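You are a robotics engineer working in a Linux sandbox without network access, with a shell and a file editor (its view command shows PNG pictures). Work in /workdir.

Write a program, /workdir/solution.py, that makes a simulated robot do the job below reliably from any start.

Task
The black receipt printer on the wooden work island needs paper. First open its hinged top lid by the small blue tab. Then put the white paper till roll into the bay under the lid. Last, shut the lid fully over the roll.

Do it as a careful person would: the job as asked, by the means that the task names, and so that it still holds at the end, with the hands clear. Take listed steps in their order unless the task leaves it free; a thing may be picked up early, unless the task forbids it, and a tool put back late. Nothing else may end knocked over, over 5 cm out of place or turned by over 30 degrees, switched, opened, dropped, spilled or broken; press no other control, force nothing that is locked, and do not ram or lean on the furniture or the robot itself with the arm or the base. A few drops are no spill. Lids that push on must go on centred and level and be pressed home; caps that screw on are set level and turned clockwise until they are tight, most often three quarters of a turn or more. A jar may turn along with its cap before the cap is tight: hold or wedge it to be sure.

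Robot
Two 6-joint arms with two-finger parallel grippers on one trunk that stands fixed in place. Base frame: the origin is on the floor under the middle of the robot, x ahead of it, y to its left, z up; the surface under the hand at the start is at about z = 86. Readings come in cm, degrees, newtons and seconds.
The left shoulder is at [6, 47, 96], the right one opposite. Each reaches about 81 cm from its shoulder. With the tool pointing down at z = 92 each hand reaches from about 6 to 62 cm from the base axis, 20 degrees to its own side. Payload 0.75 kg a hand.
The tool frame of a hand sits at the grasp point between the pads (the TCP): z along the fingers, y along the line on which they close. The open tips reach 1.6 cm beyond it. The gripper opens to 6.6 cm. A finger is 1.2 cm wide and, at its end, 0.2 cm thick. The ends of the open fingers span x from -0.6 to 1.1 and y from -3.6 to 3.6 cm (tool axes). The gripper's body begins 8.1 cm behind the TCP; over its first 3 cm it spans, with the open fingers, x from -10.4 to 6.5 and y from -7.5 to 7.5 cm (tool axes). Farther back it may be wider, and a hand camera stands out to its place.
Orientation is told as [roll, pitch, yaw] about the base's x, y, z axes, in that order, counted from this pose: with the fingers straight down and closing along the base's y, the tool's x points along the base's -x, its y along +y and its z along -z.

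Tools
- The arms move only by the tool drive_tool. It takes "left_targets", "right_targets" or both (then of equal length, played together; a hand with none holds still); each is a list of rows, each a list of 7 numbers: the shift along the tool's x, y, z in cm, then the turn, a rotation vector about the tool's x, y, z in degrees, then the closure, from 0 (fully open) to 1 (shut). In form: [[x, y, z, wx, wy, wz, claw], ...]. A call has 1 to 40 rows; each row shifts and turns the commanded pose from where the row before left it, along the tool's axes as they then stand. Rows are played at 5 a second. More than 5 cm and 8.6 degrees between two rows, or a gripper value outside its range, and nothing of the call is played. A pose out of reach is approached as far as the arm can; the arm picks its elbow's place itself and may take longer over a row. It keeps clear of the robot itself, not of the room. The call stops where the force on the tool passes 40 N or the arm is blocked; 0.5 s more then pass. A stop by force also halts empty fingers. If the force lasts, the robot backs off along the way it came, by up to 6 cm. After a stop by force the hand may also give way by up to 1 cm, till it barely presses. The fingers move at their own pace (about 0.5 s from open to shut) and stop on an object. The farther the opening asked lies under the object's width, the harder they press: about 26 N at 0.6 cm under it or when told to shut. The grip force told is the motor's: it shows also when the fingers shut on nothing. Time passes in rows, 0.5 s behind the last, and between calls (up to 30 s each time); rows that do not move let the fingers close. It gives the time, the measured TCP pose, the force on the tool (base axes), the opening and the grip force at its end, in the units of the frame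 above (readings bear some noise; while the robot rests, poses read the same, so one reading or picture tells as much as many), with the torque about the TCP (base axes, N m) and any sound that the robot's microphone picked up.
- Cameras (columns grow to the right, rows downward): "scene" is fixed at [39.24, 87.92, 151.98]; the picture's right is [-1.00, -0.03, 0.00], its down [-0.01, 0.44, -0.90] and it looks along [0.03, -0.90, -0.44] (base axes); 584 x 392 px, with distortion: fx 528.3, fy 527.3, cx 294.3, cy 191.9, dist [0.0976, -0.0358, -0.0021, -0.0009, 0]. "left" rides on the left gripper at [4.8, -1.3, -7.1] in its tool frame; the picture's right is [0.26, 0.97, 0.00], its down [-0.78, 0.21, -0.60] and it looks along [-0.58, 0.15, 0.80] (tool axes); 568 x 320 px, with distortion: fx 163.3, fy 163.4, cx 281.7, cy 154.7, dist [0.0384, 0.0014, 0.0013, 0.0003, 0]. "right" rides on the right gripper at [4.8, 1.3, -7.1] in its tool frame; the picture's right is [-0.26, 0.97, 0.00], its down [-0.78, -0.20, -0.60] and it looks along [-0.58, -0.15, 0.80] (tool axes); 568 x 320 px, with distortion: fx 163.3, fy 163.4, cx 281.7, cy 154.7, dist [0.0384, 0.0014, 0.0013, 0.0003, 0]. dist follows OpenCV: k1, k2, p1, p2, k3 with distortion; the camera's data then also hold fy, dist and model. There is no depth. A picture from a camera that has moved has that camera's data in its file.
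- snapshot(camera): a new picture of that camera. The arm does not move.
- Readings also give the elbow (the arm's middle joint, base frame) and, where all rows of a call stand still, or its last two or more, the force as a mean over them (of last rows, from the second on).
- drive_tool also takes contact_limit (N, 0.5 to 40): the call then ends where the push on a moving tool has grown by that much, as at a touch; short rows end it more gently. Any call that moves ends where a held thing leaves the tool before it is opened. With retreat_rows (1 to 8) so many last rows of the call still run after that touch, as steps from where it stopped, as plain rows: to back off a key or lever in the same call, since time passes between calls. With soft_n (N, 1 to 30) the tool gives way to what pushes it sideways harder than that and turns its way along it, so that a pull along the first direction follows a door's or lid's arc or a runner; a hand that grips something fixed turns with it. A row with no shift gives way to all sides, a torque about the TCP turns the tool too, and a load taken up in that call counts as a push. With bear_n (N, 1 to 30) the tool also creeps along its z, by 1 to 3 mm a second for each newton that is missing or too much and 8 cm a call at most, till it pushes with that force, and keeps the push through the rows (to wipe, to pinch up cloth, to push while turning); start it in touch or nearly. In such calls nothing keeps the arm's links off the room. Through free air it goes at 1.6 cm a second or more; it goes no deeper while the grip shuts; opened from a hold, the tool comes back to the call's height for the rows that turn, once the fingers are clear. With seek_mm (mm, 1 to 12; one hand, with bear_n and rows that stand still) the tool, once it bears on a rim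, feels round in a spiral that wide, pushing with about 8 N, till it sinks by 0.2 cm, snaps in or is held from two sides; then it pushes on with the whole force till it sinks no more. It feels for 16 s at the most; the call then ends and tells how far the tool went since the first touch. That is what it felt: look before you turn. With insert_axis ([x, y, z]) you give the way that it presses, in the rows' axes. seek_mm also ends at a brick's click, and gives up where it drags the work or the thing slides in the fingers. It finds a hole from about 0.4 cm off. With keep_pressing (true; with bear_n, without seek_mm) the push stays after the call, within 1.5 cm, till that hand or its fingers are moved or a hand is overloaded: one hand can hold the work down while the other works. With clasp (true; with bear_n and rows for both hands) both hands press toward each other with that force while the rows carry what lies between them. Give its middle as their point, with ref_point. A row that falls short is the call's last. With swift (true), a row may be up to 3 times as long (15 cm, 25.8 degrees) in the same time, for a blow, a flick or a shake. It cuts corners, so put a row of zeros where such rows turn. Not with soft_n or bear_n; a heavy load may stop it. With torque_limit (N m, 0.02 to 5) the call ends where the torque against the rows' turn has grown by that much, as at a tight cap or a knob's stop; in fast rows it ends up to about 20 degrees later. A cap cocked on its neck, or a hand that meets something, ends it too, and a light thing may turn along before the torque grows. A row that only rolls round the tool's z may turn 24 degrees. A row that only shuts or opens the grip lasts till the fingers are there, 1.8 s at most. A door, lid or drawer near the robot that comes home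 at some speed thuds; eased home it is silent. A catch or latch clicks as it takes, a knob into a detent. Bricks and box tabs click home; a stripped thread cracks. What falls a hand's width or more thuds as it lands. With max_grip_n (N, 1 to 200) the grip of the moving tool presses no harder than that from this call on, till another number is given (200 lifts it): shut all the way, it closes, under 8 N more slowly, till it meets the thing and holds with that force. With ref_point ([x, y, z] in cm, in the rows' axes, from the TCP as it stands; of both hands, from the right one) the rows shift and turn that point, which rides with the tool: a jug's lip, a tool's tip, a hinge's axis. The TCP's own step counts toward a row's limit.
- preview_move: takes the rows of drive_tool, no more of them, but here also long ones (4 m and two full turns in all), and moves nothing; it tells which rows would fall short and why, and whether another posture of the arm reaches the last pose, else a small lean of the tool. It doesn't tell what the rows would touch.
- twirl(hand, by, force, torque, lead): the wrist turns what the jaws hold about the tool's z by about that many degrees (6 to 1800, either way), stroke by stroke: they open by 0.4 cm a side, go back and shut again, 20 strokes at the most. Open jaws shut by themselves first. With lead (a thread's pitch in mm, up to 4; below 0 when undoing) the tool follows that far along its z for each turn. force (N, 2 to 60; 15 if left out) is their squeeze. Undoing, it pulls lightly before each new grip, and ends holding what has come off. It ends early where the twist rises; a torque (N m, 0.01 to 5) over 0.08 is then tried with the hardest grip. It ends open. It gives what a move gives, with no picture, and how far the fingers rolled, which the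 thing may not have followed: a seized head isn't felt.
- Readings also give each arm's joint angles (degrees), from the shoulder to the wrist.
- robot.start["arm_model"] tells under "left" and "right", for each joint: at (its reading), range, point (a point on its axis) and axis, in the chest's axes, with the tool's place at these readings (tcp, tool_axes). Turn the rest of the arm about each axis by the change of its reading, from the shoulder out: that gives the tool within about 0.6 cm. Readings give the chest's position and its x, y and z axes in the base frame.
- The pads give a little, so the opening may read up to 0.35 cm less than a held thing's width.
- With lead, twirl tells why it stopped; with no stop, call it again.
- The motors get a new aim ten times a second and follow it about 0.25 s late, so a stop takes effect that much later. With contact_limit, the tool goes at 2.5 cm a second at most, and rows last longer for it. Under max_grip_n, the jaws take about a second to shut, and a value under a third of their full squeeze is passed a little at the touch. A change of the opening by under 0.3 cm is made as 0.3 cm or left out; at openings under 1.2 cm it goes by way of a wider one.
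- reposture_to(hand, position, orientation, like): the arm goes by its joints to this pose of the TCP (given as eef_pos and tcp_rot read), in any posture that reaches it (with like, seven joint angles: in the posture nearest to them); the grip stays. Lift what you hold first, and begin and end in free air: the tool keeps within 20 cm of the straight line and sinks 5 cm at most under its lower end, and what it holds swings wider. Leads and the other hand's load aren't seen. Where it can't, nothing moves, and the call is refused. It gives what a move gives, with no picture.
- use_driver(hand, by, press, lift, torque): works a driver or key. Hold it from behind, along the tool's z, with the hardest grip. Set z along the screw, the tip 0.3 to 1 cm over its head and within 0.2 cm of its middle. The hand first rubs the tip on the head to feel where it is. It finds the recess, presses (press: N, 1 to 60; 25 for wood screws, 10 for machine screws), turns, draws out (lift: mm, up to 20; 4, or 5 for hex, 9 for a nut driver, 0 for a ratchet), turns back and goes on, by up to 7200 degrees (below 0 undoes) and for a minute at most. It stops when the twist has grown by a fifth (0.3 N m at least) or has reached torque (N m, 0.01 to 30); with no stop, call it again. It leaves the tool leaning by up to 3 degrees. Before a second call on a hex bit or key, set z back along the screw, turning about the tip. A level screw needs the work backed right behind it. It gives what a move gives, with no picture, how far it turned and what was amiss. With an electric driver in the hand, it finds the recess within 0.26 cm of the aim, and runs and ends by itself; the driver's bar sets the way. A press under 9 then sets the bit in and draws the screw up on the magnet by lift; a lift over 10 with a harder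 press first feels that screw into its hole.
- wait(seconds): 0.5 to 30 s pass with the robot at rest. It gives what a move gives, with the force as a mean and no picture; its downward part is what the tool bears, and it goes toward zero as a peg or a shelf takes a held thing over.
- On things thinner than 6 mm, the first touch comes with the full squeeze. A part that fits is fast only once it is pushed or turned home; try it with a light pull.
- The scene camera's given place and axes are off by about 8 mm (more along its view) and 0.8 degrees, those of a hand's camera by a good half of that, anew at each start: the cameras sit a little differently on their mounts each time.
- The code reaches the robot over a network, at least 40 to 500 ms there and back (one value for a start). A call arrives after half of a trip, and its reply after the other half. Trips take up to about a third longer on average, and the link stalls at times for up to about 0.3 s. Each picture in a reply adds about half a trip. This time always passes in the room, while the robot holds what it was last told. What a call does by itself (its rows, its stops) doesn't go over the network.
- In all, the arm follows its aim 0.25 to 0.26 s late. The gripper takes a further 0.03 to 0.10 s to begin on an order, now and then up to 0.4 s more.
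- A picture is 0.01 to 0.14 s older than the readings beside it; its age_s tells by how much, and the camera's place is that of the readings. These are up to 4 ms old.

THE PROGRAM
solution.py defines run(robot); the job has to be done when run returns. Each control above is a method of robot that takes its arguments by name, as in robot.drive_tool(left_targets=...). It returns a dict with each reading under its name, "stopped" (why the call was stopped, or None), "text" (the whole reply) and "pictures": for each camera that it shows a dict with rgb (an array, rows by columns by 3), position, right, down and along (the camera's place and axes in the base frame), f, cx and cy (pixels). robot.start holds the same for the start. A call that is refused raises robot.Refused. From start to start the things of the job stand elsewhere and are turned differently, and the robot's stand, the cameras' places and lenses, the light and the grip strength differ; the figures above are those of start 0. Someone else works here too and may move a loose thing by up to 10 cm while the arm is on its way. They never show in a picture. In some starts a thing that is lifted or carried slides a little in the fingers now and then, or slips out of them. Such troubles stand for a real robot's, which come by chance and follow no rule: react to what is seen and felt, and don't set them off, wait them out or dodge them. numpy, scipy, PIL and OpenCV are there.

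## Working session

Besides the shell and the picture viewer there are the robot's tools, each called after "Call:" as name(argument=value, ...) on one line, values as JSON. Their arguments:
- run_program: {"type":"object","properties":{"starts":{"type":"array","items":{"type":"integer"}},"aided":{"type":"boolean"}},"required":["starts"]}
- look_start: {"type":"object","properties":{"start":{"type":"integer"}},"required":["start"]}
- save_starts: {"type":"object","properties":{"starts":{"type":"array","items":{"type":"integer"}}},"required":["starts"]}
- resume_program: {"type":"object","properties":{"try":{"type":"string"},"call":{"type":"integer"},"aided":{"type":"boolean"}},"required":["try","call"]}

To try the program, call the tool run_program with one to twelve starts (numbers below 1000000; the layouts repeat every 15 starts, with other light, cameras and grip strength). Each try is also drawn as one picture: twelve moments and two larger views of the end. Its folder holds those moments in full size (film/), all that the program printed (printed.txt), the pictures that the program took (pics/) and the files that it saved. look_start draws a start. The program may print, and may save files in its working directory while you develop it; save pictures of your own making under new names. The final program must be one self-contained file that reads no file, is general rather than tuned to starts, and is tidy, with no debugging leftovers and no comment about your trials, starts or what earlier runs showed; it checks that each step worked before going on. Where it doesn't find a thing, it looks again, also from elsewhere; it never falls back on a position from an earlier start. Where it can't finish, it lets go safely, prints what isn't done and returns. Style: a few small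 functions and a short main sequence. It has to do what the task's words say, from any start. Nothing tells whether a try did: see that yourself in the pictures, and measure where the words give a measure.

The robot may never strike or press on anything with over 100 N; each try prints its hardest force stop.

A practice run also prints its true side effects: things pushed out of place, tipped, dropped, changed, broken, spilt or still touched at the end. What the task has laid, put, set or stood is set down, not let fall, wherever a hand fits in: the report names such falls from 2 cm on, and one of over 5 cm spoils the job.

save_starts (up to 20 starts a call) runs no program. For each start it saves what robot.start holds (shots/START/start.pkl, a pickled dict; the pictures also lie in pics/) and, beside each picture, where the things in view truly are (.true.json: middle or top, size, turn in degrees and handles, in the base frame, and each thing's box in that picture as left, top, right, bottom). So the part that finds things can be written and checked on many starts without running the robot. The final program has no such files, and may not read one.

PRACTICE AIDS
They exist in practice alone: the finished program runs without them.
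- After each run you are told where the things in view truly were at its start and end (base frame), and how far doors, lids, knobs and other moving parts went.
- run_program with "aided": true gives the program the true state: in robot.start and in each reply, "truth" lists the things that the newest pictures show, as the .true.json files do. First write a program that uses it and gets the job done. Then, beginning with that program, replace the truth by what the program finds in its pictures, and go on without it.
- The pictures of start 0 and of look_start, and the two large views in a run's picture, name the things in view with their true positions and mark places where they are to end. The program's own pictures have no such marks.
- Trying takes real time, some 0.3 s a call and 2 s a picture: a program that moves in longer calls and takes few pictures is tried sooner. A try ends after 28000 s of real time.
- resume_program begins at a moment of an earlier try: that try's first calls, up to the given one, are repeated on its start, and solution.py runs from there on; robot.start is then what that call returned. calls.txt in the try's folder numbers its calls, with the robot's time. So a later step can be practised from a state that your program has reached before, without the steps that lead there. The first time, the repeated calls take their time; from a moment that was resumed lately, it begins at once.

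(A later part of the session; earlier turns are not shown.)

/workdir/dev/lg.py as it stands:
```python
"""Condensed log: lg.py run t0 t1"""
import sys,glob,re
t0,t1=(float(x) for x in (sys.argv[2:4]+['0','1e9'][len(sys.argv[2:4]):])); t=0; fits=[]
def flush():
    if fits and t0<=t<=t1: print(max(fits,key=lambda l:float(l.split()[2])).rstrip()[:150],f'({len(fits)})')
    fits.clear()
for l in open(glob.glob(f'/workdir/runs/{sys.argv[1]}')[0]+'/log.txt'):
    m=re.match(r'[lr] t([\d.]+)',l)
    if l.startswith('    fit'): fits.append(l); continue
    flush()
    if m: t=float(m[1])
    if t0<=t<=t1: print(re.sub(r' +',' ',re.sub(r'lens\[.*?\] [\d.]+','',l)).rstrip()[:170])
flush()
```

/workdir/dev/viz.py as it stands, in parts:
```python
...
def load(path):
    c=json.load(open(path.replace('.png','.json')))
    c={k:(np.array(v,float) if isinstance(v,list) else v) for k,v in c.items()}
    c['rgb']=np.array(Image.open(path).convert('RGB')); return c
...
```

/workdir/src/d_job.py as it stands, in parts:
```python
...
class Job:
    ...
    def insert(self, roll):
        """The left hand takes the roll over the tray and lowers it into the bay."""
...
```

View /workdir/tmp/m.png

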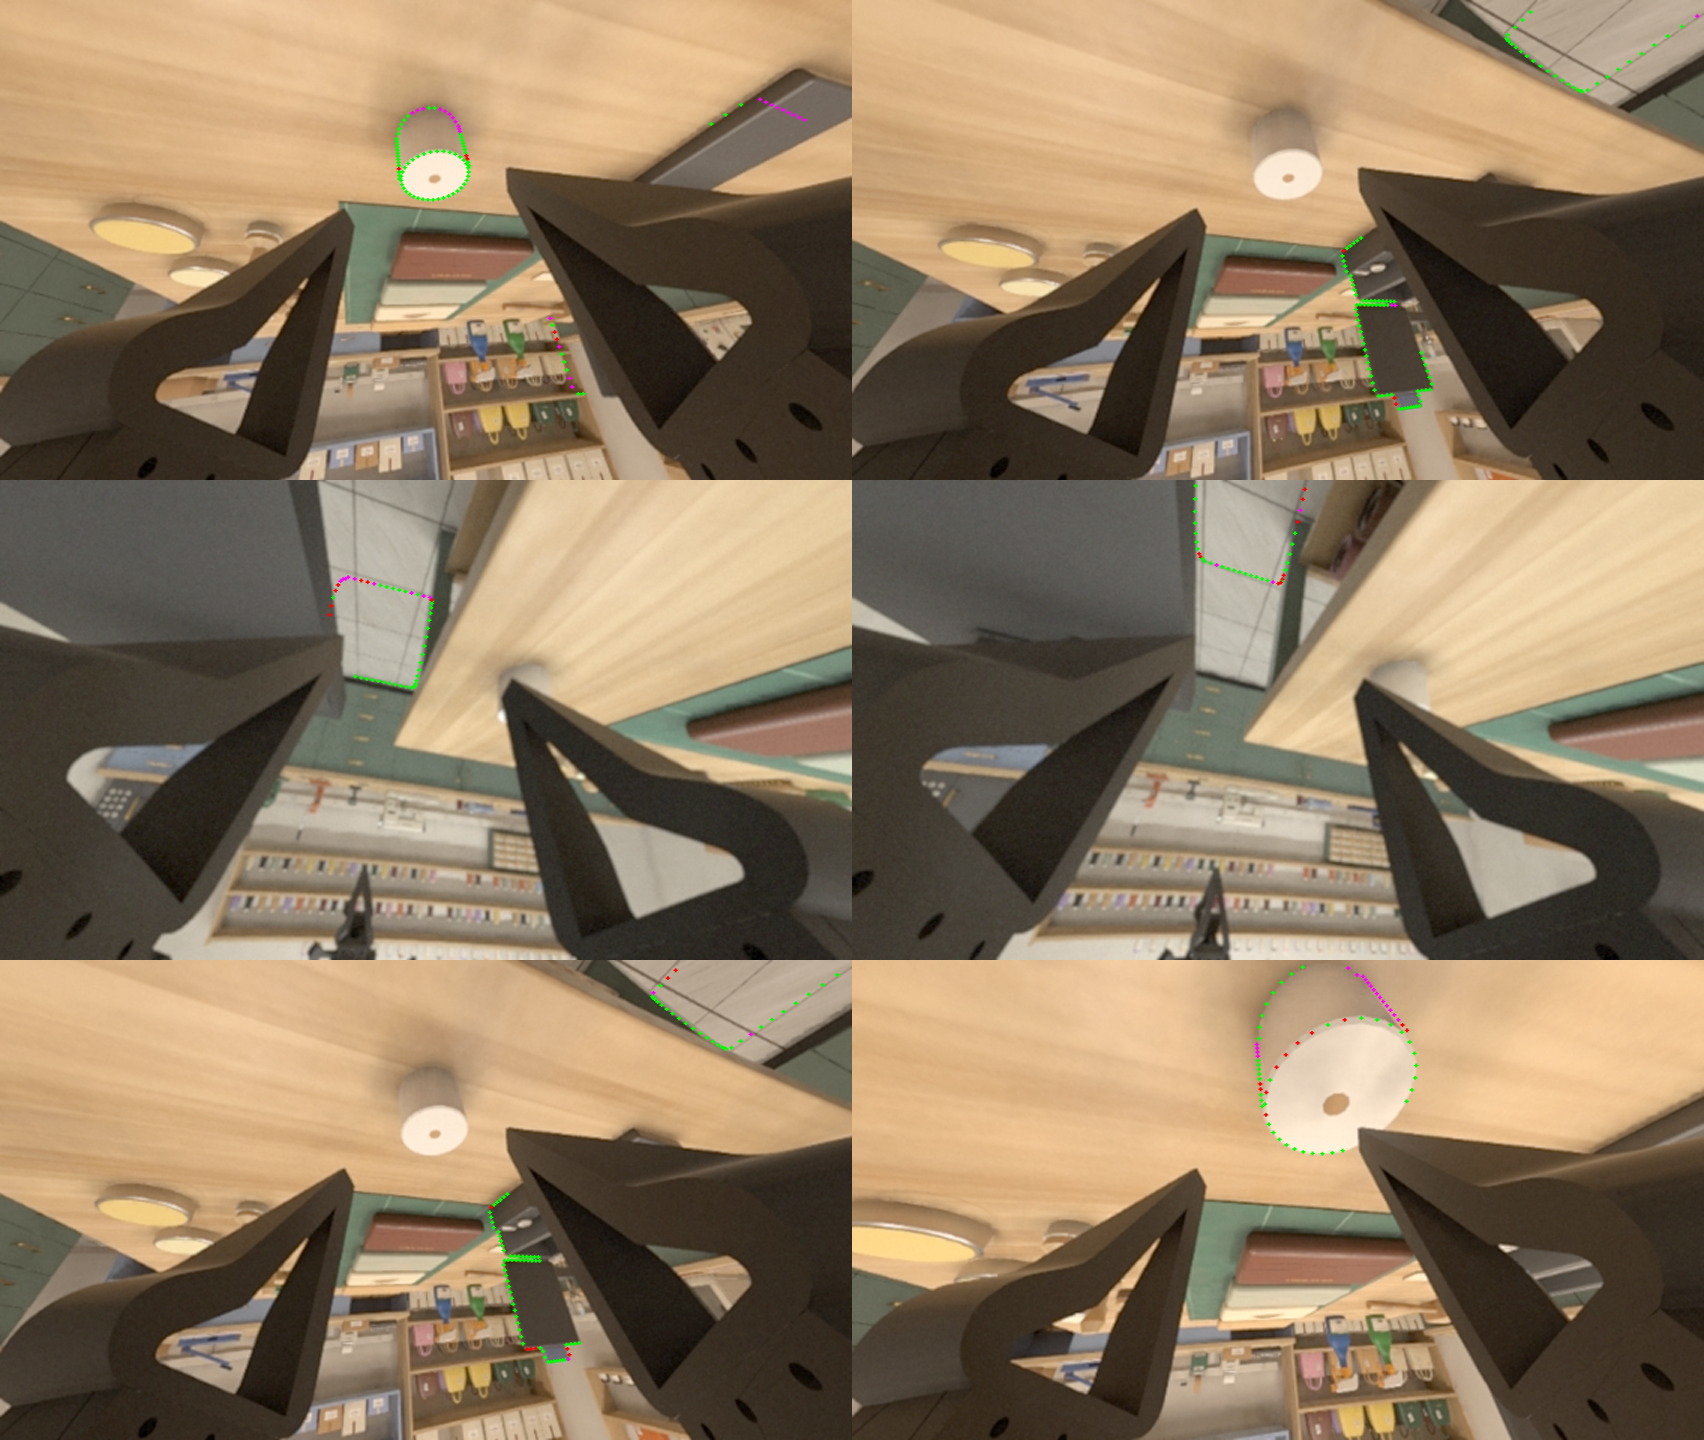

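```bash
cd /workdir && for s in 0; do cat runs/016_start$s/printed.txt | head -30; python3 dev/lg.py 016_start$s 55 260 | head -150; done
```

```text
load_roll: the roll is not where it was
load_roll: the roll is not where it was
load_roll: the roll is not where it was
load_roll: the roll is not where it was
load_roll: the left arm stopped: stopped in row 5 (left hand): the force on the tool passed its limit at 40 N (the readings are from after the stop); the commanded pose is now the measured one
While clearing up: the left arm stopped: stopped in row 3 (left hand): the force on the tool passed its limit at 40 N (the readings are from after the stop); the commanded pose is now the measured one
load_roll: the roll is not where it was
load_roll: the roll is not where it was
shut_lid: the left arm stopped: out of reach
shut_lid: the printer is not where it was
shut_lid: the left arm stopped: out of reach
While clearing up: the left arm stopped: out of reach
The roll is in the bay and the lid is shut.
l t56.7 nhome goal[ 29.1 45. 115.7 0. 0. 0. ] err[ 0.44 -0.12 -0.95] F[ 3. -1. -7.] o6.61 q[ 91. 0. 109.]
 scene #4 lid:95.0[66.2, 0.8, 103.1] roll:[52.1, -17.6, 88.8]0
    fit prin 0.86 at[65.64  0.27 95.45] d[ 0.   -0.02 -0.  ] r[ 0.  -0.  -0.7] lid 94.2 (1)
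 scene #5 lid:95.0[66.2, 0.8, 103.1] roll:[52.1, -17.6, 88.8]0
    fit prin 0.86 at[65.64  0.28 95.45] d[ 0.    0.01 -0.  ] r[ 0. -0.  0.] lid 94.2 (2)
r t60.9 n15 goal[ 44.7 -23.5 103.4 0. 24. 0. ] err[-0.21 -0.29 -0.34] F[-11. -7. -4.] o6.55 q[96. 3. 59.]
 look right #6 lid:95.0[66.2, 0.8, 103.1] roll:[52.1, -17.6, 88.8]0
    fit prin 0.86 at[65.4   1.07 95.45] d[ 2.83 -2.71 -1.57] r[-3.3  0.3 -5. ] lid 95.0 (6)
 cal right skew[-3.5 -1.9 -2. ] shift[-0.02 -0.24 0.82] change[-0.28 -0.39 -0.14]
    fit roll 0.74 at[ 51.74 -18.62  89.48] d[-0.15 -0.12  0.58] r[ 0. -0.  0.] lid 0.0 (6)
r t63.5 n5 goal[ 48.5 -20.6 100.9 0. 20. 0. ] err[ 0.04 -0.09 -0.55] F[-14. -10. -6.] o6.55 q[82. 4. 64.]
 look right #7 lid:95.0[66.2, 0.8, 103.1] roll:[52.1, -17.6, 88.8]0
    fit roll 0.70 at[ 51.78 -18.57  89.64] d[0.03 0.05 0.16] r[ 0. -0.  0.] lid 0.0 (9)
r t65.6 n4 goal[ 48.5 -20.6 96.1 0. 20. 0. ] err[-0.26 0.13 -0.51] F[3. 1. 6.] o6.55 q[88. 4. 56.]
 look right #8 lid:95.0[66.2, 0.8, 103.1] roll:[52.1, -17.6, 88.8]0
    fit roll 0.72 at[ 51.83 -18.59  89.58] d[ 0.05 -0.02 -0.06] r[ 0. -0.  0.] lid 0.0 (6)
r t68.4 n7 goal[ 48.6 -20.6 91. 0. 20. 0. ] err[0.18 0.05 0.05] F[2. 2. 6.] o6.55 q[92. 4. 48.]
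 look right #9 lid:95.0[66.2, 0.8, 103.1] roll:[52.1, -17.6, 88.8]0
    fit roll 0.76 at[ 51.97 -18.62  89.48] d[ 0.14 -0.03 -0.1 ] r[ 0. -0.  0.] lid 0.0 (9)
r t70.2 n2 goal[ 49.6 -20.1 90.9 0. 20. 0. ] err[0.13 0.01 0.07] F[-15. -8. -1.] o6.55 q[89. 4. 49.]
r t72.2 n7 goal[ 52.1 -18.5 90.9 0. 20. 0. ] err[ 0.11 -0. 0.21] F[-16. -10. -1.] o6.55 q[80. 4. 52.]
r t73.7 n3 goal[ 52.1 -18.5 90.9 0. 20. 0. ] err[0.14 0.1 0.22] F[-7. -5. 0.] o6.1 q[80. 4. 52.]
r t75.1 n4 goal[ 52.1 -18.5 92.1 0. 20. 0. ] err[-0.2 0.01 -0.76] F[ -0. -0. -10.] o6.1 q[80. 4. 54.]
r t78.1 n12 goal[ 41.8 -10.8 91.4 0. 20. 0. ] err[ 0.18 -0.16 -0.14] F[14. 11. -0.] o6.1 q[90. 4. 49.]
 look right #10 lid:95.0[66.2, 0.8, 103.1] roll:[41.7, -10.0, 88.9]1
    fit roll 0.58 at[ 41.72 -11.08  89.63] d[-0.03  0.16  0.07] r[ 0.5 -0.3 -0. ] lid 0.0 (1)
r t79.4 n2 goal[ 41.8 -11. 91.6 0. 20. 0. ] err[-0.02 0.08 -0.3 ] F[ 9. 9. -4.] o6.1 q[90. 4. 49.]
r t81.2 n6 goal[ 41.8 -11. 90.3 0. 20. 0. ] err[0.14 0.12 0.92] F[ 1. 1. 16.] o6.1 q[90. 4. 48.]
r t82.6 n3 goal[ 41.8 -11. 90.3 0. 20. 0. ] err[-0. -0.04 -0.13] F[3. 2. 6.] o6.61 q[91. 4. 47.]
r t85.7 n11 goal[ 41.8 -11. 99.3 0. 20. 0. ] err[-0.11 -0.15 -0.35] F[ 0. 0. -9.] o6.61 q[82. 4. 62.]
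r t87.4 nhome goal[ 30. -47.2 116.8 0. 0. 0. ] err[ 0.62 0.16 -0.51] F[11. 1. 8.] o6.61 q[ 90. 0. 109.]
l t93.0 n25 goal[ 36.7 -3.5 103.4 0. 24. 0. ] err[ 0.15 0.2 -0.47] F[-12. 19. -9.] o6.61 q[58. 6. 69.]
 look left #11 lid:95.0[66.2, 0.8, 103.1] roll:[41.7, -9.9, 88.8]0
    fit prin 0.87 at[64.69  0.39 95.53] d[ 0.28 -0.61  3.2 ] r[-3.8 -6.4  2.9] lid 95.1 (11)
 cal left skew[3.1 1.8 3.8] shift[ 0.05 -0.9 0.28] change[1. 1.11 0.56]
    fit roll 0.60 at[ 41.53 -10.56  89.28] d[0.01 0.01 0.38] r[-0. -0. -0.] lid 0.0 (10)
l t97.1 n4 goal[ 39.3 -7. 101.9 0. 34.5 0. ] err[-0.28 0.19 -0.51] F[ 1. -1. 6.] o6.61 q[60. 4. 54.]
 look left #12 lid:95.0[66.2, 0.8, 103.1] roll:[41.7, -9.9, 88.8]0
    fit roll 0.52 at[ 41.71 -10.24  89.33] d[0.18 0.32 0.05] r[-0. -0. -0.] lid 0.0 (2)
!!! FAILED the roll is not where it was
l t100.8 n9 goal[ 37.2 -3.7 107.8 0. 34.5 0. ] err[ 0.13 -0.43 -0.46] F[ 14. -22. 6.] o6.61 q[62. 4. 59.]
l t101.6 n1 goal[ 37.2 -3.7 107.8 0. 34.5 0. ] err[ 0.12 -0.41 -0.47] F[ 13. -20. 4.] o6.61 q[62. 4. 59.]
l t102.8 n3 goal[ 37.2 -3.7 107.8 0. 34.5 0. ] err[ 0.12 -0.38 -0.47] F[ 12. -20. 4.] o6.61 q[62. 4. 59.]
l t104.8 nhome goal[ 30. 46.1 116.3 0. 0. 0. ] err[ 0.63 -0.12 -0.51] F[12. -1. 9.] o6.61 q[ 90. 0. 109.]
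 scene #13 lid:95.0[66.2, 0.8, 103.1] roll:[41.7, -9.9, 88.8]0
    fit prin 0.85 at[65.63  0.26 95.45] d[-0.01 -0.01 -0.  ] r[ 0. -0. -0.] lid 94.3 (6)
l t110.4 n22 goal[ 51.3 6.3 103.4 0. 24. 0. ] err[ 0.1 0.39 -0.51] F[-20. 16. -10.] o6.61 q[50. 4. 71.]
 look left #14 lid:95.0[66.2, 0.8, 103.1] roll:[41.7, -9.9, 88.8]0
    fit prin 0.77 at[65.47 -0.08 95.56] d[ 0.06  0.68 -0.41] r[-0.8 -0.3  3.1] lid 95.9 (13)
 cal left skew[2.6 3.6 4. ] shift[ 0.48 -0.59 0.7 ] change[0.43 0.31 0.41]
    fit roll 0.61 at[ 41.56 -10.06  89.95] d[-0.23  1.37  1.05] r[-0.  0.  0.] lid 0.0 (7)
l t115.3 n11 goal[ 39.4 -6.5 102.6 0. 32. 0. ] err[ 0.08 0.33 -0.46] F[-12. 19. -4.] o6.61 q[60. 3. 54.]
 look left #15 lid:95.0[66.2, 0.8, 103.1] roll:[41.7, -9.9, 88.8]0
    fit roll 0.54 at[41.9  -9.69 89.56] d[-0.11  0.18  0.66] r[ 0.  0. -0.] lid 0.0 (3)
!!! FAILED the roll is not where it was
l t119.2 n10 goal[ 37.4 -3.4 108.6 0. 32. 0. ] err[ 0. -0.15 -0.52] F[ 13. -21. 6.] o6.61 q[61. 3. 60.]
l t120.0 n1 goal[ 37.4 -3.4 108.6 0. 32. 0. ] err[-0.03 -0.1 -0.54] F[ 9. -16. 2.] o6.61 q[62. 3. 60.]
l t121.2 n3 goal[ 37.4 -3.4 108.6 0. 32. 0. ] err[-0.04 -0.07 -0.53] F[ 9. -15. 2.] o6.61 q[62. 3. 60.]
l t123.2 nhome goal[ 30.5 46.4 116.7 0. 0. 0. ] err[ 0.64 -0.18 -0.52] F[13. -1. 8.] o6.61 q[ 90. 0. 109.]
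 scene #16 lid:95.0[66.2, 0.8, 103.1] roll:[41.7, -9.9, 88.8]0
    fit prin 0.86 at[65.64  0.27 95.45] d[ 0.01  0.   -0.  ] r[ 0. -0. -0.] lid 94.2 (6)
l t128.8 n22 goal[ 51.3 6.3 103.4 0. 24. 0. ] err[-0.25 0.12 0.04] F[-18. 16. -8.] o6.61 q[55. 3. 66.]
 look left #17 lid:95.0[66.2, 0.8, 103.1] roll:[41.7, -9.9, 88.8]0
    fit prin 0.75 at[65.74  0.38 95.38] d[-0.13 -2.24  1.13] r[-6.4 -0.5 -2.1] lid 95.9 (16)
 cal left skew[2.4 3.6 4.2] shift[ 0.4 -0.63 0.76] change[-0.08 -0.05 0.06]
    fit roll 0.67 at[ 41.48 -10.    89.98] d[-0.22  1.4   1.08] r[-0.  0.  0.] lid 0.0 (6)
l t133.3 n10 goal[ 39.3 -6.5 102.7 0. 32. 0. ] err[-0.05 0.1 0.11] F[-5. 8. 2.] o6.61 q[60. 3. 53.]
 look left #18 lid:95.0[66.2, 0.8, 103.1] roll:[41.7, -9.9, 88.8]0
    fit roll 0.57 at[46.7  -0.54 88.22] d[-5.39 -0.81 -0.68] r[ 0.  -0.  -1.9] lid 0.0 (4)
!!! FAILED the roll is not where it was
l t137.1 n9 goal[ 37.3 -3.3 108.6 0. 32. 0. ] err[-0.27 0.07 -0.93] F[ 7. -12. -0.] o6.61 q[63. 3. 60.]
l t137.9 n1 goal[ 37.3 -3.3 108.6 0. 32. 0. ] err[-0.27 0.09 -0.9 ] F[ 7. -12. -1.] o6.61 q[63. 3. 60.]
l t139.2 n3 goal[ 37.3 -3.3 108.6 0. 32. 0. ] err[-0.29 0.1 -0.86] F[ 7. -12. -1.] o6.61 q[63. 3. 60.]
l t141.1 nhome goal[ 30.4 46.4 116.8 0. 0. 0. ] err[ 0.6 -0.09 -0.52] F[12. -1. 8.] o6.61 q[ 90. 0. 109.]
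 scene #19 lid:95.0[66.2, 0.8, 103.1] roll:[41.7, -9.9, 88.8]0
    fit prin 0.85 at[65.63  0.27 95.45] d[-0.01  0.01 -0.  ] r[ 0. -0.  0.] lid 94.2 (5)
l t146.7 n22 goal[ 51.3 6.3 103.4 0. 24. 0. ] err[-0.11 -0.03 0.18] F[-20. 16. -9.] o6.61 q[53. 3. 67.]
 look left #20 lid:95.0[66.2, 0.8, 103.1] roll:[41.7, -9.9, 88.8]0
    fit prin 0.74 at[65.69  0.15 95.48] d[-0.06 -2.01  1.07] r[-5.5 -0.8 -1.7] lid 95.5 (16)
 cal left skew[2.4 3.8 4.2] shift[ 0.37 -0.53 0.78] change[-0.04 0.1 0.02]
    fit roll 0.57 at[ 41.48 -10.17  89.89] d[-0.46  1.34  0.99] r[-0.  0.  0.] lid 0.0 (4)
l t151.9 n11 goal[ 39.3 -6.6 102.6 0. 32.5 0. ] err[-0.2 -0.14 0. ] F[-12. 20. -4.] o6.61 q[60. 3. 53.]
 look left #21 lid:95.0[66.2, 0.8, 103.1] roll:[41.7, -9.9, 88.8]0
    fit roll 0.54 at[41.77 -9.65 89.69] d[ 0.28  0.51 -0.2 ] r[ 0.  0. -0.] lid 0.0 (2)
!!! FAILED the roll is not where it was
l t155.7 n9 goal[ 37.3 -3.4 108.5 0. 32.5 0. ] err[-0.24 -0.07 -0.55] F[ 13. -20. 5.] o6.61 q[63. 3. 59.]
l t156.6 n1 goal[ 37.3 -3.4 108.5 0. 32.5 0. ] err[-0.27 -0.02 -0.58] F[ 13. -21. 6.] o6.61 q[63. 3. 59.]
l t157.8 n3 goal[ 37.3 -3.4 108.5 0. 32.5 0. ] err[-0.26 -0.01 -0.55] F[ 12. -20. 5.] o6.61 q[63. 3. 59.]
l t159.7 nhome goal[ 30.4 46.5 116.8 0. 0. 0. ] err[ 0.62 -0.14 -0.52] F[13. -2. 9.] o6.61 q[ 90. 0. 109.]
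 scene #22 lid:95.0[66.2, 0.8, 103.1] roll:[41.7, -9.9, 88.8]0
    fit prin 0.85 at[65.63  0.27 95.45] d[ 0. -0. -0.] r[ 0. -0.  0.] lid 94.3 (7)
l t165.3 n22 goal[ 51.3 6.3 103.4 0. 24. 0. ] err[-0.19 0.19 -0.18] F[-17. 16. -8.] o6.61 q[54. 3. 66.]
 look left #23 lid:95.0[66.2, 0.8, 103.1] roll:[41.7, -9.9, 88.8]0
    fit prin 0.76 at[65.69  0.3  95.45] d[ 1.66 -0.5   2.75] r[-3.  -6.   0.8] lid 95.9 (15)
 cal left skew[2.4 3.5 4.2] shift[ 0.29 -0.51 0.71] change[-0.07 0.01 -0.08]
    fit roll 0.66 at[ 41.52 -10.26  89.79] d[-0.3   1.17  0.89] r[-0.  0.  0.] lid 0.0 (8)
l t170.6 n11 goal[ 39.3 -6.7 102.5 0. 33. 0. ] err[ 0.19 0.06 -0.1 ] F[-12. 20. -4.] o6.61 q[59. 3. 53.]
 look left #24 lid:95.0[66.2, 0.8, 103.1] roll:[41.7, -9.9, 88.8]0
    fit roll 0.57 at[41.75 -9.71 89.62] d[-0.14  0.17  0.72] r[ 0.  0. -0.] lid 0.0 (2)
l t173.5 n5 goal[39.5 -6.2 97.3 0. 33. 0. ] err[-0.41 0.11 -0.57] F[ 4. -4. 6.] o6.61 q[69. 3. 43.]
 look left #25 lid:95.0[66.2, 0.8, 103.1] roll:[41.7, -9.9, 88.8]0
    fit roll 0.62 at[42.1  -9.83 89.53] d[ 0.36 -0.11 -0.08] r[-0.  0. -0.] lid 0.0 (2)
l t176.7 n7 goal[39.9 -6.3 92.2 0. 33. 0. ] err[ 0.1 -0.2 0.1] F[ 2. -5. 7.] o6.61 q[72. 3. 36.]
l t177.7 n2 goal[39.9 -6.3 92.2 0. 33. 0. ] err[-0.08 0.06 -0.45] F[ 13. -22. -2.] o6.61 q[73. 3. 36.]
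l t178.7 n2 goal[39.9 -6.3 92.2 0. 33. 0. ] err[-0. 0.01 -0.24] F[ -1. 0. -10.] o6.61 q[73. 3. 36.]
l t179.5 n1 goal[39.9 -6.3 92.2 0. 33. 0. ] err[ 0.14 -0.1 0.18] F[ 3. -3. -8.] o6.61 q[72. 3. 36.]
l t180.6 n2 goal[39.9 -6.3 92.2 0. 33. 0. ] err[-0.02 0.09 -0.07] F[ 15. -19. -3.] o6.61 q[73. 2. 35.]
 look left #26 lid:95.0[66.2, 0.8, 103.1] roll:[41.7, -9.9, 88.8]0
    fit roll 0.68 at[42.36 -9.89 89.59] d[ 0.26 -0.06  0.06] r[0. 0. 0.] lid 0.0 (8)
l t182.4 n2 goal[40.6 -7.2 92.3 0. 33. 0. ] err[-0.07 -0.04 0.17] F[-10. 13. 1.] o6.61 q[68. 3. 38.]
l t183.2 n1 goal[40.6 -7.2 92.3 0. 33. 0. ] err[ 0.01 -0.14 0.26] F[ 0. -2. 4.] o6.61 q[68. 3. 37.]
l t184.2 n2 goal[40.6 -7.2 92.3 0. 33. 0. ] err[-0.08 0.24 -0.51] F[ 2. -5. 7.] o6.61 q[70. 3. 37.]
l t185.2 n2 goal[40.6 -7.2 92.3 0. 33. 0. ] err[ 0.03 -0.08 -0.11] F[-12. 18. -0.] o6.61 q[68. 3. 38.]
l t187.1 n6 goal[42.3 -9.7 92.3 0. 33. 0. ] err[-0.12 -0.01 -0.02] F[-15. 23. -3.] o6.61 q[56. 3. 43.]
l t188.5 n3 goal[42.3 -9.7 92.3 0. 33. 0. ] err[-0.12 -0.16 0.02] F[-2. 3. 3.] o6.01 q[56. 3. 43.]
l t190.3 n6 goal[42.3 -9.7 95.8 0. 33. 0. ] err[ 0.37 -0.02 -0.4 ] F[ 0. 1. -10.] o6.01 q[51. 3. 49.]
l t193.1 n11 goal[ 43.9 -0.9 101.9 -10. 33. 0. ] err[ 0.22 -0.06 -0.33] F[ 17. -20. -1.] o6.01 q[68. 11. 49.]
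 look left #27 lid:95.0[66.2, 0.8, 103.1] roll:[43.8, -0.9, 97.8]1
    fit prin 0.83 at[65.96  0.73 95.74] d[0.32 0.46 0.29] r[ 0.6  0.9 -0.5] lid 96.0 (4)
 cal left skew[2.8 2.4 3.9] shift[-0.11 -1.09 0.09] change[-0.4 -0.58 -0.62]
l t197.1 n14 goal[ 58.1 -0.6 101.6 -10. 42. 0. ] err[ 0.08 0.03 -0.08] F[-27. 21. -9.] o6.01 q[32. 13. 56.]
 look left #28 lid:95.0[66.2, 0.8, 103.1] roll:[58.5, -0.5, 98.4]8
    fit prin 0.88 at[65.49  0.18 95.9 ] d[-0.14 -0.09  0.45] r[ 0.8  0.7 -0.4] lid 96.5 (9)
 cal left skew[2.8 1.3 3.6] shift[-0.03 -0.97 -0.43] change[ 0.08 0.12 -0.52]
l t199.7 n7 goal[ 58.2 -0.6 97. -10. 39. 0. ] err[-0.02 0.08 -0.04] F[ 4. -4. 6.] o6.01 q[32. 12. 56.]
 look left #29 lid:95.0[66.2, 0.8, 103.1] roll:[58.2, -0.4, 94.2]4
    fit roll 0.72 at[58.35 -0.9  94.39] d[-0.06  0.01 -0.01] r[-0.   0.1 -0. ] lid 0.0 (1)
l t201.5 n5 goal[ 58.3 -0.7 94. -10. 36.5 0. ] err[-0.1 0.06 -0.63] F[-27. 23. -6.] o6.01 q[30. 12. 58.]
!!! FAILED the left arm stopped: stopped in row 5 (left hand): the force on the tool passed its limit at 40 N (the readings are from after the stop); the commanded pose i
l t203.0 n6 goal[ 58.3 -0.7 92.7 -10. 36.5 0. ] err[ 0.06 -0.08 0.34] F[ 26. -20. 7.] o6.01 q[31. 12. 56.] ['stops so far: 1, the hardest at 40 N', 'stopped in row 5 (lef
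!!! FAILED the left arm stopped: stopped in row 3 (left hand): the force on the tool passed its limit at 40 N (the readings are from after the stop); the commanded pose i
l t204.2 n12 goal[ 58.4 -0.8 101.8 -10. 45. 0. ] err[-0.12 0.01 -6.49] F[-26. 20. -6.] o6.01 q[31. 12. 56.] ['stops so far: 2, the hardest at 40 N', 'stopped in row 3 (le
l t206.5 nhome goal[ 30. 46. 115.6 0. 0. 0. ] err[ 0.62 -0.11 -0.62] F[12. -1. 8.] o6.01 q[ 90. 0. 109.] ['stops so far: 2, the hardest at 40 N']
 scene #30 lid:95.0[63.8, 20.7, 102.8] roll:[29.2, 47.5, 112.5]28
    fit prin 0.74 at[63.27 18.18 93.81] d[-0.54 -2.16 -1.59] r[-0.7  0.5 10.3] lid 95.9 (2)
l t211.6 n18 goal[ 49.1 19.1 101.8 0. 24. 0. ] err[ 0.11 0.28 -0.68] F[-15. 9. -6.] o6.01 q[84. 4. 58.] ['stops so far: 2, the hardest at 40 N']
 look left #31 lid:95.0[63.8, 20.7, 102.8] roll:[49.6, 20.0, 97.7]1
    fit prin 0.68 at[63.01 19.33 94.79] d[-0.61 -1.86  0.92] r[-2.3  1.3 -3.8] lid 99.2 (6)
 cal left skew[1. 0.1 6.3] shift[ 0.17 -1.45 -1.61] change[ 0.2 -0.48 -1.17]
    fit roll 0.65 at[46.05 11.92 90.01] d[0.64 0.53 2.75] r[-0.   0.   2.6] lid 0.0 (3)
l t214.2 n4 goal[ 43.9 15.3 102.6 -17.3 26. 0. ] err[0.56 0.04 0.29] F[ 16. -11. 1.] o6.01 q[86. 12. 60.] ['stops so far: 2, the hardest at 40 N']
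 look left #32 lid:95.0[63.8, 20.7, 102.8] roll:[44.5, 16.4, 100.5]2
    fit roll 0.49 at[25.53 -8.02 88.06] d[-1.39 -1.91  0.8 ] r[  0.  -0. -33.] lid 0.0 (2)
!!! FAILED the roll is not where it was
l t216.3 n1 goal[ 43.9 15.3 102.6 -17.3 26. 0. ] err[-0.24 -0.01 0.04] F[ 16. -11. 2.] o6.01 q[88. 12. 60.] ['stops so far: 2, the hardest at 40 N']
l t217.7 n4 goal[ 40.6 13.4 102.6 -17.3 26. 0. ] err[-0.39 0.04 0.13] F[ 15. -11. 4.] o6.01 q[91. 12. 60.] ['stops so far: 2, the hardest at 40 N']
l t221.8 n17 goal[ 48.3 -3.7 102.7 0. 32.5 0. ] err[-0.48 -0.16 -0.63] F[-20. 25. -11.] o6.01 q[34. 2. 71.] ['stops so far: 2, the hardest at 40 N']
 look left #33 lid:95.0[63.8, 20.7, 102.8] roll:[48.2, -3.1, 99.4]6
    fit roll 0.47 at[48.84 -4.63 98.22] d[ 1.01 -0.63 -1.27] r[-3.   2.3  0.6] lid 0.0 (1)
l t225.8 n16 goal[48.5 -4. 90.9 0. 26. 0. ] err[-0.58 -0.29 0.62] F[ 7. -8. 14.] o6.01 q[45. 1. 61.] ['stops so far: 2, the hardest at 40 N']Exception ignored on flushing sys.stdout:
BrokenPipeError: [Errno 32] Broken pipe
```

```bash
cd /workdir && for s in 2 3 5; do echo == $s; cut -c1-100 runs/016_start$s/printed.txt | head -30; done; python3 dev/lg.py 016_start5 55 170 | cut -c1-135 | grep -v "^ cal" | head -80
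```

```text
== 2
load_roll: the roll is not where it was
load_roll: the roll is not where it was
load_roll: the left arm stopped: stopped in row 10 (left hand): the force on the tool passed its lim
load_roll: the left arm stopped: stopped in row 3 (left hand): the force on the tool passed its limi
While clearing up: the left arm stopped: stopped in row 7 (left hand): the force on the tool passed 
load_roll: the roll is not found
load_roll: the left arm stopped: stopped in row 10 (left hand): the held thing left the tool; the co
load_roll: the left arm stopped: stopped in row 5 (left hand): the held thing left the tool; the com
load_roll: the roll is not where it was
Not done: the roll is not in the bay, and the lid is not shut.
== 3
load_roll: the roll is not where it was
load_roll: the roll is not where it was
load_roll: the left arm stopped: stopped in row 4 (left hand): the force on the tool passed its limi
While clearing up: the left arm stopped: stopped in row 3 (left hand): the force on the tool passed 
load_roll: the left arm stopped: out of reach
load_roll: the left arm stopped: stopped in row 6 (left hand): the arm was blocked; the commanded po
While clearing up: the left arm stopped: out of reach
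load_roll: the roll is not where it was
While clearing up: the left arm stopped: stopped in row 8 (left hand): the arm was blocked; the comm
load_roll: the left arm stopped: stopped in row 7 (left hand): the arm was blocked; the commanded po
While clearing up: the left arm stopped: out of reach
load_roll: the left arm stopped: stopped in row 3 (left hand): the force on the tool passed its limi
While clearing up: the left arm stopped: stopped in row 8 (left hand): the force on the tool passed 
Not done: the roll is not in the bay, and the lid is not shut.
== 5
load_roll: the left arm stopped: stopped in row 6 (left hand): the force on the tool passed its limi
While clearing up: the left arm stopped: stopped in row 5 (left hand): the force on the tool passed 
load_roll: the left arm stopped: stopped in row 16 (left hand): the force on the tool passed its lim
load_roll: the grip missed the roll
load_roll: the left arm stopped: stopped in row 8 (left hand): the arm was blocked; the commanded po
While clearing up: the left arm stopped: out of reach
load_roll: the left arm stopped: stopped in row 7 (left hand): the arm was blocked; the commanded po
While clearing up: the left arm stopped: out of reach
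load_roll: the left arm stopped: stopped in row 3 (left hand): the force on the tool passed its limi
While clearing up: the left arm stopped: stopped in row 3 (left hand): the force on the tool passed 
load_roll: the roll is not where it was
While clearing up: the right arm stopped: stopped in row 4 (right hand): the force on the tool passe
load_roll: the roll is not where it was
While clearing up: the left arm stopped: stopped in row 20 (left hand): the force on the tool passed
Not done: the roll is not in the bay, and the lid is not shut.
r t56.5 n9 goal[ 44.6 2.2 104.4 0. 32. 90. ] err[-0.02 0.1 -0.94] F[-17. -22. -9.] o0.0 q[51. -5. 61.]
r t58.4 n3 goal[ 44.6 2.2 104.4 0. 32. 90. ] err[-0.07 0.17 -0.72] F[ -9. -13. -3.] o6.6 q[50. -5. 61.]
r t60.9 nhome goal[ 29.8 -47.5 117.3 0. 0. 0. ] err[ 0.65 0.03 -0.52] F[13. 2. 9.] o6.6 q[ 90. 0. 108.]
l t64.5 nhome goal[ 27.8 45.3 116.2 0. 0. 0. ] err[ 0.59 -0.01 -0.55] F[12. -1. 8.] o6.6 q[ 91. -0. 109.]
 scene #4 lid:95.0[71.4, 5.8, 103.1] roll:[47.8, -19.8, 88.8]0
    fit prin 0.79 at[69.87  6.53 96.13] d[ 0.06  0.05 -0.  ] r[ 0.  0. -0.] lid 93.2 (6)
 scene #5 lid:95.0[71.4, 5.8, 103.1] roll:[47.8, -19.8, 88.8]0
    fit roll 0.87 at[ 47.51 -19.64  89.54] d[ 0.21 -0.34 -0.03] r[-0. -0. -0.] lid 0.0 (7)
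r t70.6 n15 goal[ 40. -24.6 104.1 0. 24. 0. ] err[-0.27 -0.12 -0.85] F[0. 1. 7.] o6.6 q[107. -6. 54.]
 look right #6 lid:95.0[71.4, 5.8, 103.1] roll:[47.8, -19.8, 88.8]0
    fit prin 0.85 at[70.3   6.16 96.18] d[-3.04  4.5   1.58] r[3.7 0.6 4.4] lid 94.7 (5)
    fit roll 0.78 at[ 47.42 -20.18  90.15] d[-0.17 -0.11  0.57] r[ 0. -0.  0.] lid 0.0 (1)
r t73.8 n4 goal[ 44.2 -22.3 101.6 0. 20. 0. ] err[-0.08 -0.01 -0.52] F[-12. -10. -5.] o6.6 q[97. -6. 56.]
 look right #7 lid:95.0[71.4, 5.8, 103.1] roll:[47.8, -19.8, 88.8]0
    fit roll 0.75 at[ 47.48 -20.27  90.32] d[-0.14 -0.08  0.74] r[0. 0. 0.] lid 0.0 (6)
r t76.8 n4 goal[ 44.3 -22.4 96.8 0. 20. 0. ] err[-0.04 -0.02 -0.21] F[2. 2. 8.] o6.6 q[102. -6. 48.]
 look right #8 lid:95.0[71.4, 5.8, 103.1] roll:[47.8, -19.8, 88.8]0
    fit roll 0.71 at[ 47.49 -20.34  90.29] d[-0.38 -0.24  0.71] r[ 0. -0.  0.] lid 0.0 (3)
r t79.8 n5 goal[ 44.3 -22.5 91.8 0. 20. 0. ] err[ 0.03 -0.07 -0.05] F[2. 2. 7.] o6.6 q[107. -6. 39.]
 look right #9 lid:95.0[71.4, 5.8, 103.1] roll:[47.8, -19.8, 88.8]0
    fit roll 0.81 at[ 47.58 -20.28  90.24] d[ 0.08  0.06 -0.05] r[ 0. -0.  0.] lid 0.0 (1)
r t82.1 n2 goal[ 45.2 -21.9 91.7 0. 20. 0. ] err[0.22 0.11 0.11] F[-14. -10. -2.] o6.6 q[104. -6. 40.]
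r t83.5 n2 goal[ 45.2 -21.9 91.7 0. 20. 0. ] err[-0.14 -0.1 -0.42] F[15. 11. -2.] o6.6 q[105. -6. 39.]
r t85.0 n2 goal[ 45.2 -21.9 91.7 0. 20. 0. ] err[-0.02 -0.02 -0.15] F[-0. -1. -9.] o6.6 q[104. -6. 40.]
r t87.4 n7 goal[ 47.7 -20.2 91.7 0. 20. 0. ] err[0.11 0.13 0.14] F[-15. -11. -2.] o6.6 q[97. -6. 42.]
r t89.2 n3 goal[ 47.7 -20.2 91.7 0. 20. 0. ] err[0.15 0.19 0.16] F[-9. -5. 0.] o6.05 q[96. -6. 42.]
r t91.1 n5 goal[ 47.7 -20.2 92.9 0. 20. 0. ] err[-0.04 0.11 -0.25] F[ 3. 1. -9.] o6.05 q[96. -6. 44.]
r t94.9 n14 goal[46.3 -5. 92.7 0. 20. 0. ] err[-0.14 -0.08 0.01] F[-15. -18. -3.] o6.05 q[69. -6. 54.]
 look right #10 lid:95.0[71.4, 5.8, 103.1] roll:[46.1, -4.8, 89.8]0
    fit roll 0.57 at[45.82 -5.24 91.16] d[-0.08  0.2   0.12] r[-1.9 -1.2  0. ] lid 0.0 (1)
r t97.1 n2 goal[46.3 -5.2 92.1 0. 20. 0. ] err[-0.11 -0.06 0.06] F[1. 3. 4.] o6.05 q[70. -6. 54.]
r t99.0 n5 goal[46.3 -5.2 90.8 0. 20. 0. ] err[0.01 0.03 0.85] F[ 8. 10. 17.] o6.05 q[71. -6. 52.]
r t100.7 n3 goal[46.3 -5.2 90.8 0. 20. 0. ] err[-0.13 -0.12 -0.1 ] F[4. 4. 6.] o6.6 q[71. -6. 52.]
r t104.1 n12 goal[46.3 -5.2 99.8 0. 20. 0. ] err[-0.05 -0.01 0.06] F[ -0. -1. -10.] o6.6 q[60. -5. 66.]
r t106.2 nhome goal[ 30.2 -47.9 117.3 0. 0. 0. ] err[ 0.62 0.07 -0.51] F[13. 1. 9.] o6.6 q[ 90. -0. 108.]
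l t111.8 n23 goal[ 40.3 1.6 104.1 0. 24. 0. ] err[-0.04 0.34 -0.46] F[-13. 17. -6.] o6.6 q[63. 7. 66.]
 look left #11 lid:95.0[71.4, 5.8, 103.1] roll:[46.3, -4.9, 88.8]0
    fit prin 0.88 at[68.38  5.54 95.95] d[-0.42  0.91  2.46] r[ 1.3 -5.   3.3] lid 94.7 (8)
    fit roll 0.69 at[45.37 -4.55 89.95] d[ 0.1  -0.01  0.38] r[-0.  0. -0.] lid 0.0 (9)
l t116.4 n4 goal[ 42.8 -1.2 102.6 0. 35. 0. ] err[-0.04 0.34 -0.56] F[ 2. -2. 6.] o6.6 q[69. 6. 48.]
 look left #12 lid:95.0[71.4, 5.8, 103.1] roll:[46.3, -4.9, 88.8]0
    fit roll 0.72 at[45.54 -4.35 90.12] d[0.18 0.2  0.17] r[-0. -0. -0.] lid 0.0 (11)
l t120.1 n3 goal[42.9 -1. 97.8 0. 35. 0. ] err[ 0.06 -0.17 0.06] F[ 2. -1. 7.] o6.6 q[74. 6. 40.]
 look left #13 lid:95.0[71.4, 5.8, 103.1] roll:[46.3, -4.9, 88.8]0
    fit roll 0.75 at[45.76 -4.4  90.02] d[ 0.22 -0.05 -0.1 ] r[-0. -0. -0.] lid 0.0 (2)
l t123.9 n5 goal[43.1 -1.1 92.7 0. 35. 0. ] err[-0.11 0.04 -0.14] F[ 2. -3. 6.] o6.6 q[80. 7. 32.]
 look left #14 lid:95.0[71.4, 5.8, 103.1] roll:[46.3, -4.9, 88.8]0
    fit roll 0.84 at[46.09 -4.48 89.93] d[ 0.33 -0.07 -0.09] r[-0. -0. -0.] lid 0.0 (1)
l t126.0 n2 goal[44.1 -1.9 92.6 0. 35. 0. ] err[-0.14 0.06 -0.21] F[-14. 16. -1.] o6.6 q[76. 7. 33.]
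l t127.1 n1 goal[44.1 -1.9 92.6 0. 35. 0. ] err[ 0.09 -0.14 -0.01] F[-13. 15. -1.] o6.6 q[75. 7. 33.]
l t129.5 n7 goal[45.9 -4.3 92.6 0. 35. 0. ] err[0.06 0.05 0.02] F[-15. 19. -2.] o6.6 q[65. 6. 38.]
l t131.2 n3 goal[45.9 -4.3 92.6 0. 35. 0. ] err[ 0.1 -0.02 0.04] F[-16. 18. 0.] o6.08 q[64. 6. 38.]
l t133.5 n6 goal[45.9 -4.3 96.1 0. 35. 0. ] err[-0.05 -0.14 -0.77] F[ 2. -4. -9.] o6.08 q[61. 6. 43.]
l t136.8 n11 goal[ 48.3 5.1 102.6 -15.2 35. 0. ] err[ 0.02 -0.04 -0.84] F[ 18. -16. 1.] o6.08 q[71. 20. 49.]
 look left #15 lid:95.0[71.4, 5.8, 103.1] roll:[49.0, 4.6, 97.8]1
    fit prin 0.84 at[70.26  6.47 96.59] d[ 0.41 -0.06  0.47] r[-0.1 -0.4 -0.2] lid 94.7 (7)
l t141.7 n13 goal[ 62.3 5.6 102.4 -15.2 44. 0. ] err[-0.03 -0.03 -0.2 ] F[-29. 17. -8.] o6.08 q[31. 22. 55.]
l t142.8 n1 goal[ 62.3 5.6 102.4 -15.2 44. 0. ] err[ 0.1 -0.06 -0.03] F[-17. 8. -4.] o6.08 q[29. 22. 56.]
 look left #16 lid:95.0[71.4, 5.8, 103.1] roll:[63.7, 4.6, 98.6]9
    fit prin 0.86 at[69.31  6.35 96.75] d[-0.25  0.54  0.65] r[-1.1  1.3  2.1] lid 100.1 (9)
!!! FAILED the left arm stopped: stopped in row 6 (left hand): the force on the tool passed its limit at 40 N (the readings are from af
l t145.9 n7 goal[ 62.3 5.5 97.5 -15.2 41. 0. ] err[0.24 0.16 0.56] F[-22. 12. -8.] o6.08 q[29. 22. 58.] ['stops so far: 1, the hardest 
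!!! FAILED the left arm stopped: stopped in row 5 (left hand): the force on the tool passed its limit at 40 N (the readings are from af
l t147.7 n7 goal[ 62.5 5.6 102.3 -15.2 46. 0. ] err[ 0.02 0.02 -1.61] F[14. -9. 6.] o6.08 q[31. 22. 55.] ['stops so far: 2, the hardest
l t149.3 nhome goal[ 62.3 9.3 100. 0. 0. 0. ] err[0. 0. 0.] F[-26. 15. -3.] o6.07 q[37. 20. 58.] ['stops so far: 3, the hardest at 40 N
 scene #17 lid:94.9[71.3, 11.7, 103.1] roll:[63.4, 8.1, 97.1]17
    fit prin 0.66 at[69.78 12.12 96.13] d[-0.08  5.59 -0.  ] r[-0.  -0.  10.5] lid 93.9 (11)
!!! FAILED the left arm stopped: stopped in row 16 (left hand): the force on the tool passed its limit at 40 N (the readings are from a
l t154.7 n16 goal[ 54.7 15.4 104.1 0. 24. 0. ] err[ 3.54 -3.02 -2.24] F[ -8. 5. -11.] o6.01 q[ 2. 7. 96.] ['stops so far: 4, the hardes
l t157.1 n7 goal[ 58.3 12.4 102.4 0. 24.4 0. ] err[-0.25 -0.03 5.29] F[17. -9. 14.] o6.01 q[ 2. 7. 94.] ['stops so far: 4, the hardest 
l t159.8 n9 goal[ 48.4 10.4 102.4 0. 24.4 0. ] err[8.29 1.35 4.91] F[13. -7. 9.] o6.01 q[ 2. 6. 96.] ['stops so far: 4, the hardest at 
l t163.6 n14 goal[ 48.2 -3.7 107.2 0. 38.4 0. ] err[-0.28 0.2 2.66] F[-1. 2. -1.] o6.01 q[ 2. 6. 83.] ['stops so far: 4, the hardest at
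 look left #18 lid:94.8[63.2, 21.2, 102.8] roll:[49.0, -3.8, 107.1]2
    fit roll 0.86 at[ 48.5   -3.9  107.54] d[ 0.2  -0.2   0.06] r[ 0.5  0.9 -0. ] lid 0.0 (1)
l t169.3 n20 goal[48.4 -3.9 93.1 0. 24.4 0. ] err[ 0.18 -0.58 4.19] F[-4. 3. 3.] o6.01 q[ 1. 5. 84.] ['stops so far: 4, the hardest at 
```

```bash
cd /workdir && cat dev/clear.py; cat > dev/fr.py <<'E'
import sys; sys.path.insert(0,'/workdir/dev')
from env import *
for run in sorted(glob.glob('/workdir/runs/01[3-9]_*')):
    try: L=pickle.load(open(run+'/log.pkl','rb'))
    except Exception as e: continue
    rows=[]
    for l in L:
        if l['kind']!='drive' or l['r']['stopped']: continue
        r=l['r']; s=l['side']; e=r[s+'_joint angles'][3]-11.3; F=np.array(r[s+'_wrist_force'])
        if e<45 and e>5: rows.append((s[0],round(e),round(np.linalg.norm(F)),round(np.linalg.norm(F)*np.sin(np.radians(e/2)),1)))
    for s in 'lr':
        R=[x for x in rows if x[0]==s]
        print(run[-11:],s,sorted([(x[1],x[2]) for x in sorted(R,key=lambda x:-x[3])[:7]]), max([x[3] for x in R]+[0]))
E
python3 dev/fr.py
```

```text
from lib0 import *
def handpts(g):
    P=[]
    for d in np.arange(0,6.6,.4):
        for x in np.linspace(-.2-.35*d,.8+.22*d,4):
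            for s in(-1,1): P.append((x,s*(g+.2+.37*d),1.6-d)); P.append((x,s*g,1.6-d))
    for z in(-5.5,-6.5,-7.5):
        for x in(-2.6,0,2.9):
            for s in(-1,1): P.append((x,s*(g+2.9),z))
    for z in(-8.1,-11):
        for x in(-3,3):
            for y in np.linspace(-7.5,7.5,7): P.append((x,y,z))
        for y in(-3,0,3): P+= [(6.5,y,z),(-10.4,y,z),(-7,y,z)]
    P+=[(6,y,-6.6) for y in(-2.5,0,2.5)]
    return np.array(P)
def sd(P,lo,hi,r=0):
    lo,hi=np.array(lo)+r,np.array(hi)-r;q=np.maximum(lo-P,P-hi);return np.linalg.norm(np.maximum(q,0),axis=-1)+np.minimum(q.max(-1),0)-r
WALLS=[([-15.1,-6.5,-9],[-13.6,6.5,-.55]),([-1.6,-6.5,-9],[-.1,6.5,-.55]),([-15.1,-6.5,-9],[-.1,-5,-.55]),([-15.1,5,-9],[-.1,6.5,-.55]),([-.4,-6.5,0],[.8,6.5,15.1])]
if __name__=='__main__':
  HP=handpts(3.3)
  for H in([65.9,.6,95.4],[70.9,5.6,95.4],[65.9,5.6,95.4],[65.9,15.6,95.4]):
   for depth,drop in((2.0,0),(1.5,0),(1.5,.6),(1.5,1.2)):
    best=(-9,)
    for az in range(-90,-19,5):
      for tilt in range(10,61,2):
        R=aim(az,tilt);Q=(HP-[.3,0,1.2])@R.T
        X,Y=np.meshgrid(np.arange(-10,-4.6,.4),np.arange(-1.8,1.9,.2));C=np.c_[X.ravel(),Y.ravel(),np.full(X.size,-7.9+5.7-depth+.4+drop)]
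        W=np.linalg.norm(C+H-R@[.3,0,21.2]-[6,47,96],axis=1);C=C[W<59.8]
        if not len(C): continue
        cl=np.min([sd(C[:,None]+Q,*w).min(1) for w in WALLS],axis=0)
        cl=np.minimum(cl,np.minimum(6-abs(C[:,0]+7.6),5-abs(C[:,1]))-3.1);k=cl.argmax()
        if cl[k]>best[0]: best=(round(cl[k],2),az,tilt,C[k])
    print(H,depth,drop,best)
/013_start0 l [(34, 32), (36, 28), (44, 26)] 9.9
/013_start0 r [(34, 25)] 7.4
/013_start1 l [] 0
/013_start1 r [(22, 29)] 5.6
013_start10 l [] 0
013_start10 r [(20, 28), (21, 33), (30, 9), (35, 20)] 6.0
/013_start5 l [(39, 28)] 9.4
/013_start5 r [(21, 35), (42, 28)] 10.1
/014_start1 l [(43, 9)] 3.1
/014_start1 r [(22, 30)] 5.6
/014_start5 l [(36, 22), (41, 27)] 9.4
/014_start5 r [(20, 35), (42, 14), (42, 26)] 9.2
/015_start1 l [(17, 30), (17, 33), (19, 31), (20, 32), (20, 34), (20, 38), (44, 28)] 10.5
/015_start1 r [(20, 19)] 3.3
015_start13 l [(17, 39), (18, 37), (19, 35), (29, 30), (33, 30), (34, 30), (44, 30)] 11.2
015_start13 r [(21, 32)] 5.9
/015_start5 l [(21, 36), (22, 36), (27, 29), (29, 32), (36, 29), (36, 31), (41, 25)] 9.5
/015_start5 r [(20, 35), (38, 22), (38, 27)] 8.8
/016_start0 l [(39, 30), (39, 31), (39, 33), (40, 30), (43, 32), (44, 32), (45, 28)] 11.8
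/016_start0 r [(33, 8)] 2.3
016_start10 l [(32, 21), (38, 27), (41, 25), (42, 27), (42, 28), (44, 26)] 9.9
016_start10 r [(18, 30), (20, 35), (21, 35), (27, 31), (32, 29), (35, 33), (37, 24)] 9.7
016_start12 l [] 0
016_start12 r [(18, 28), (20, 23), (21, 22), (32, 7), (37, 23)] 7.2
/016_start2 l [(18, 35), (20, 32), (20, 35), (20, 36), (22, 34), (42, 24), (44, 27)] 10.1
/016_start2 r [(20, 30), (22, 31), (24, 9), (24, 18), (24, 20)] 5.8
/016_start3 l [(31, 35), (32, 35), (40, 29), (40, 30), (44, 27), (44, 29), (44, 33)] 12.5
/016_start3 r [(17, 27)] 3.9
/016_start5 l [(22, 36), (29, 32), (29, 33), (33, 29), (35, 26), (40, 27), (43, 25)] 9.4
/016_start5 r [(20, 35), (21, 36), (39, 16), (39, 29)] 9.8
```

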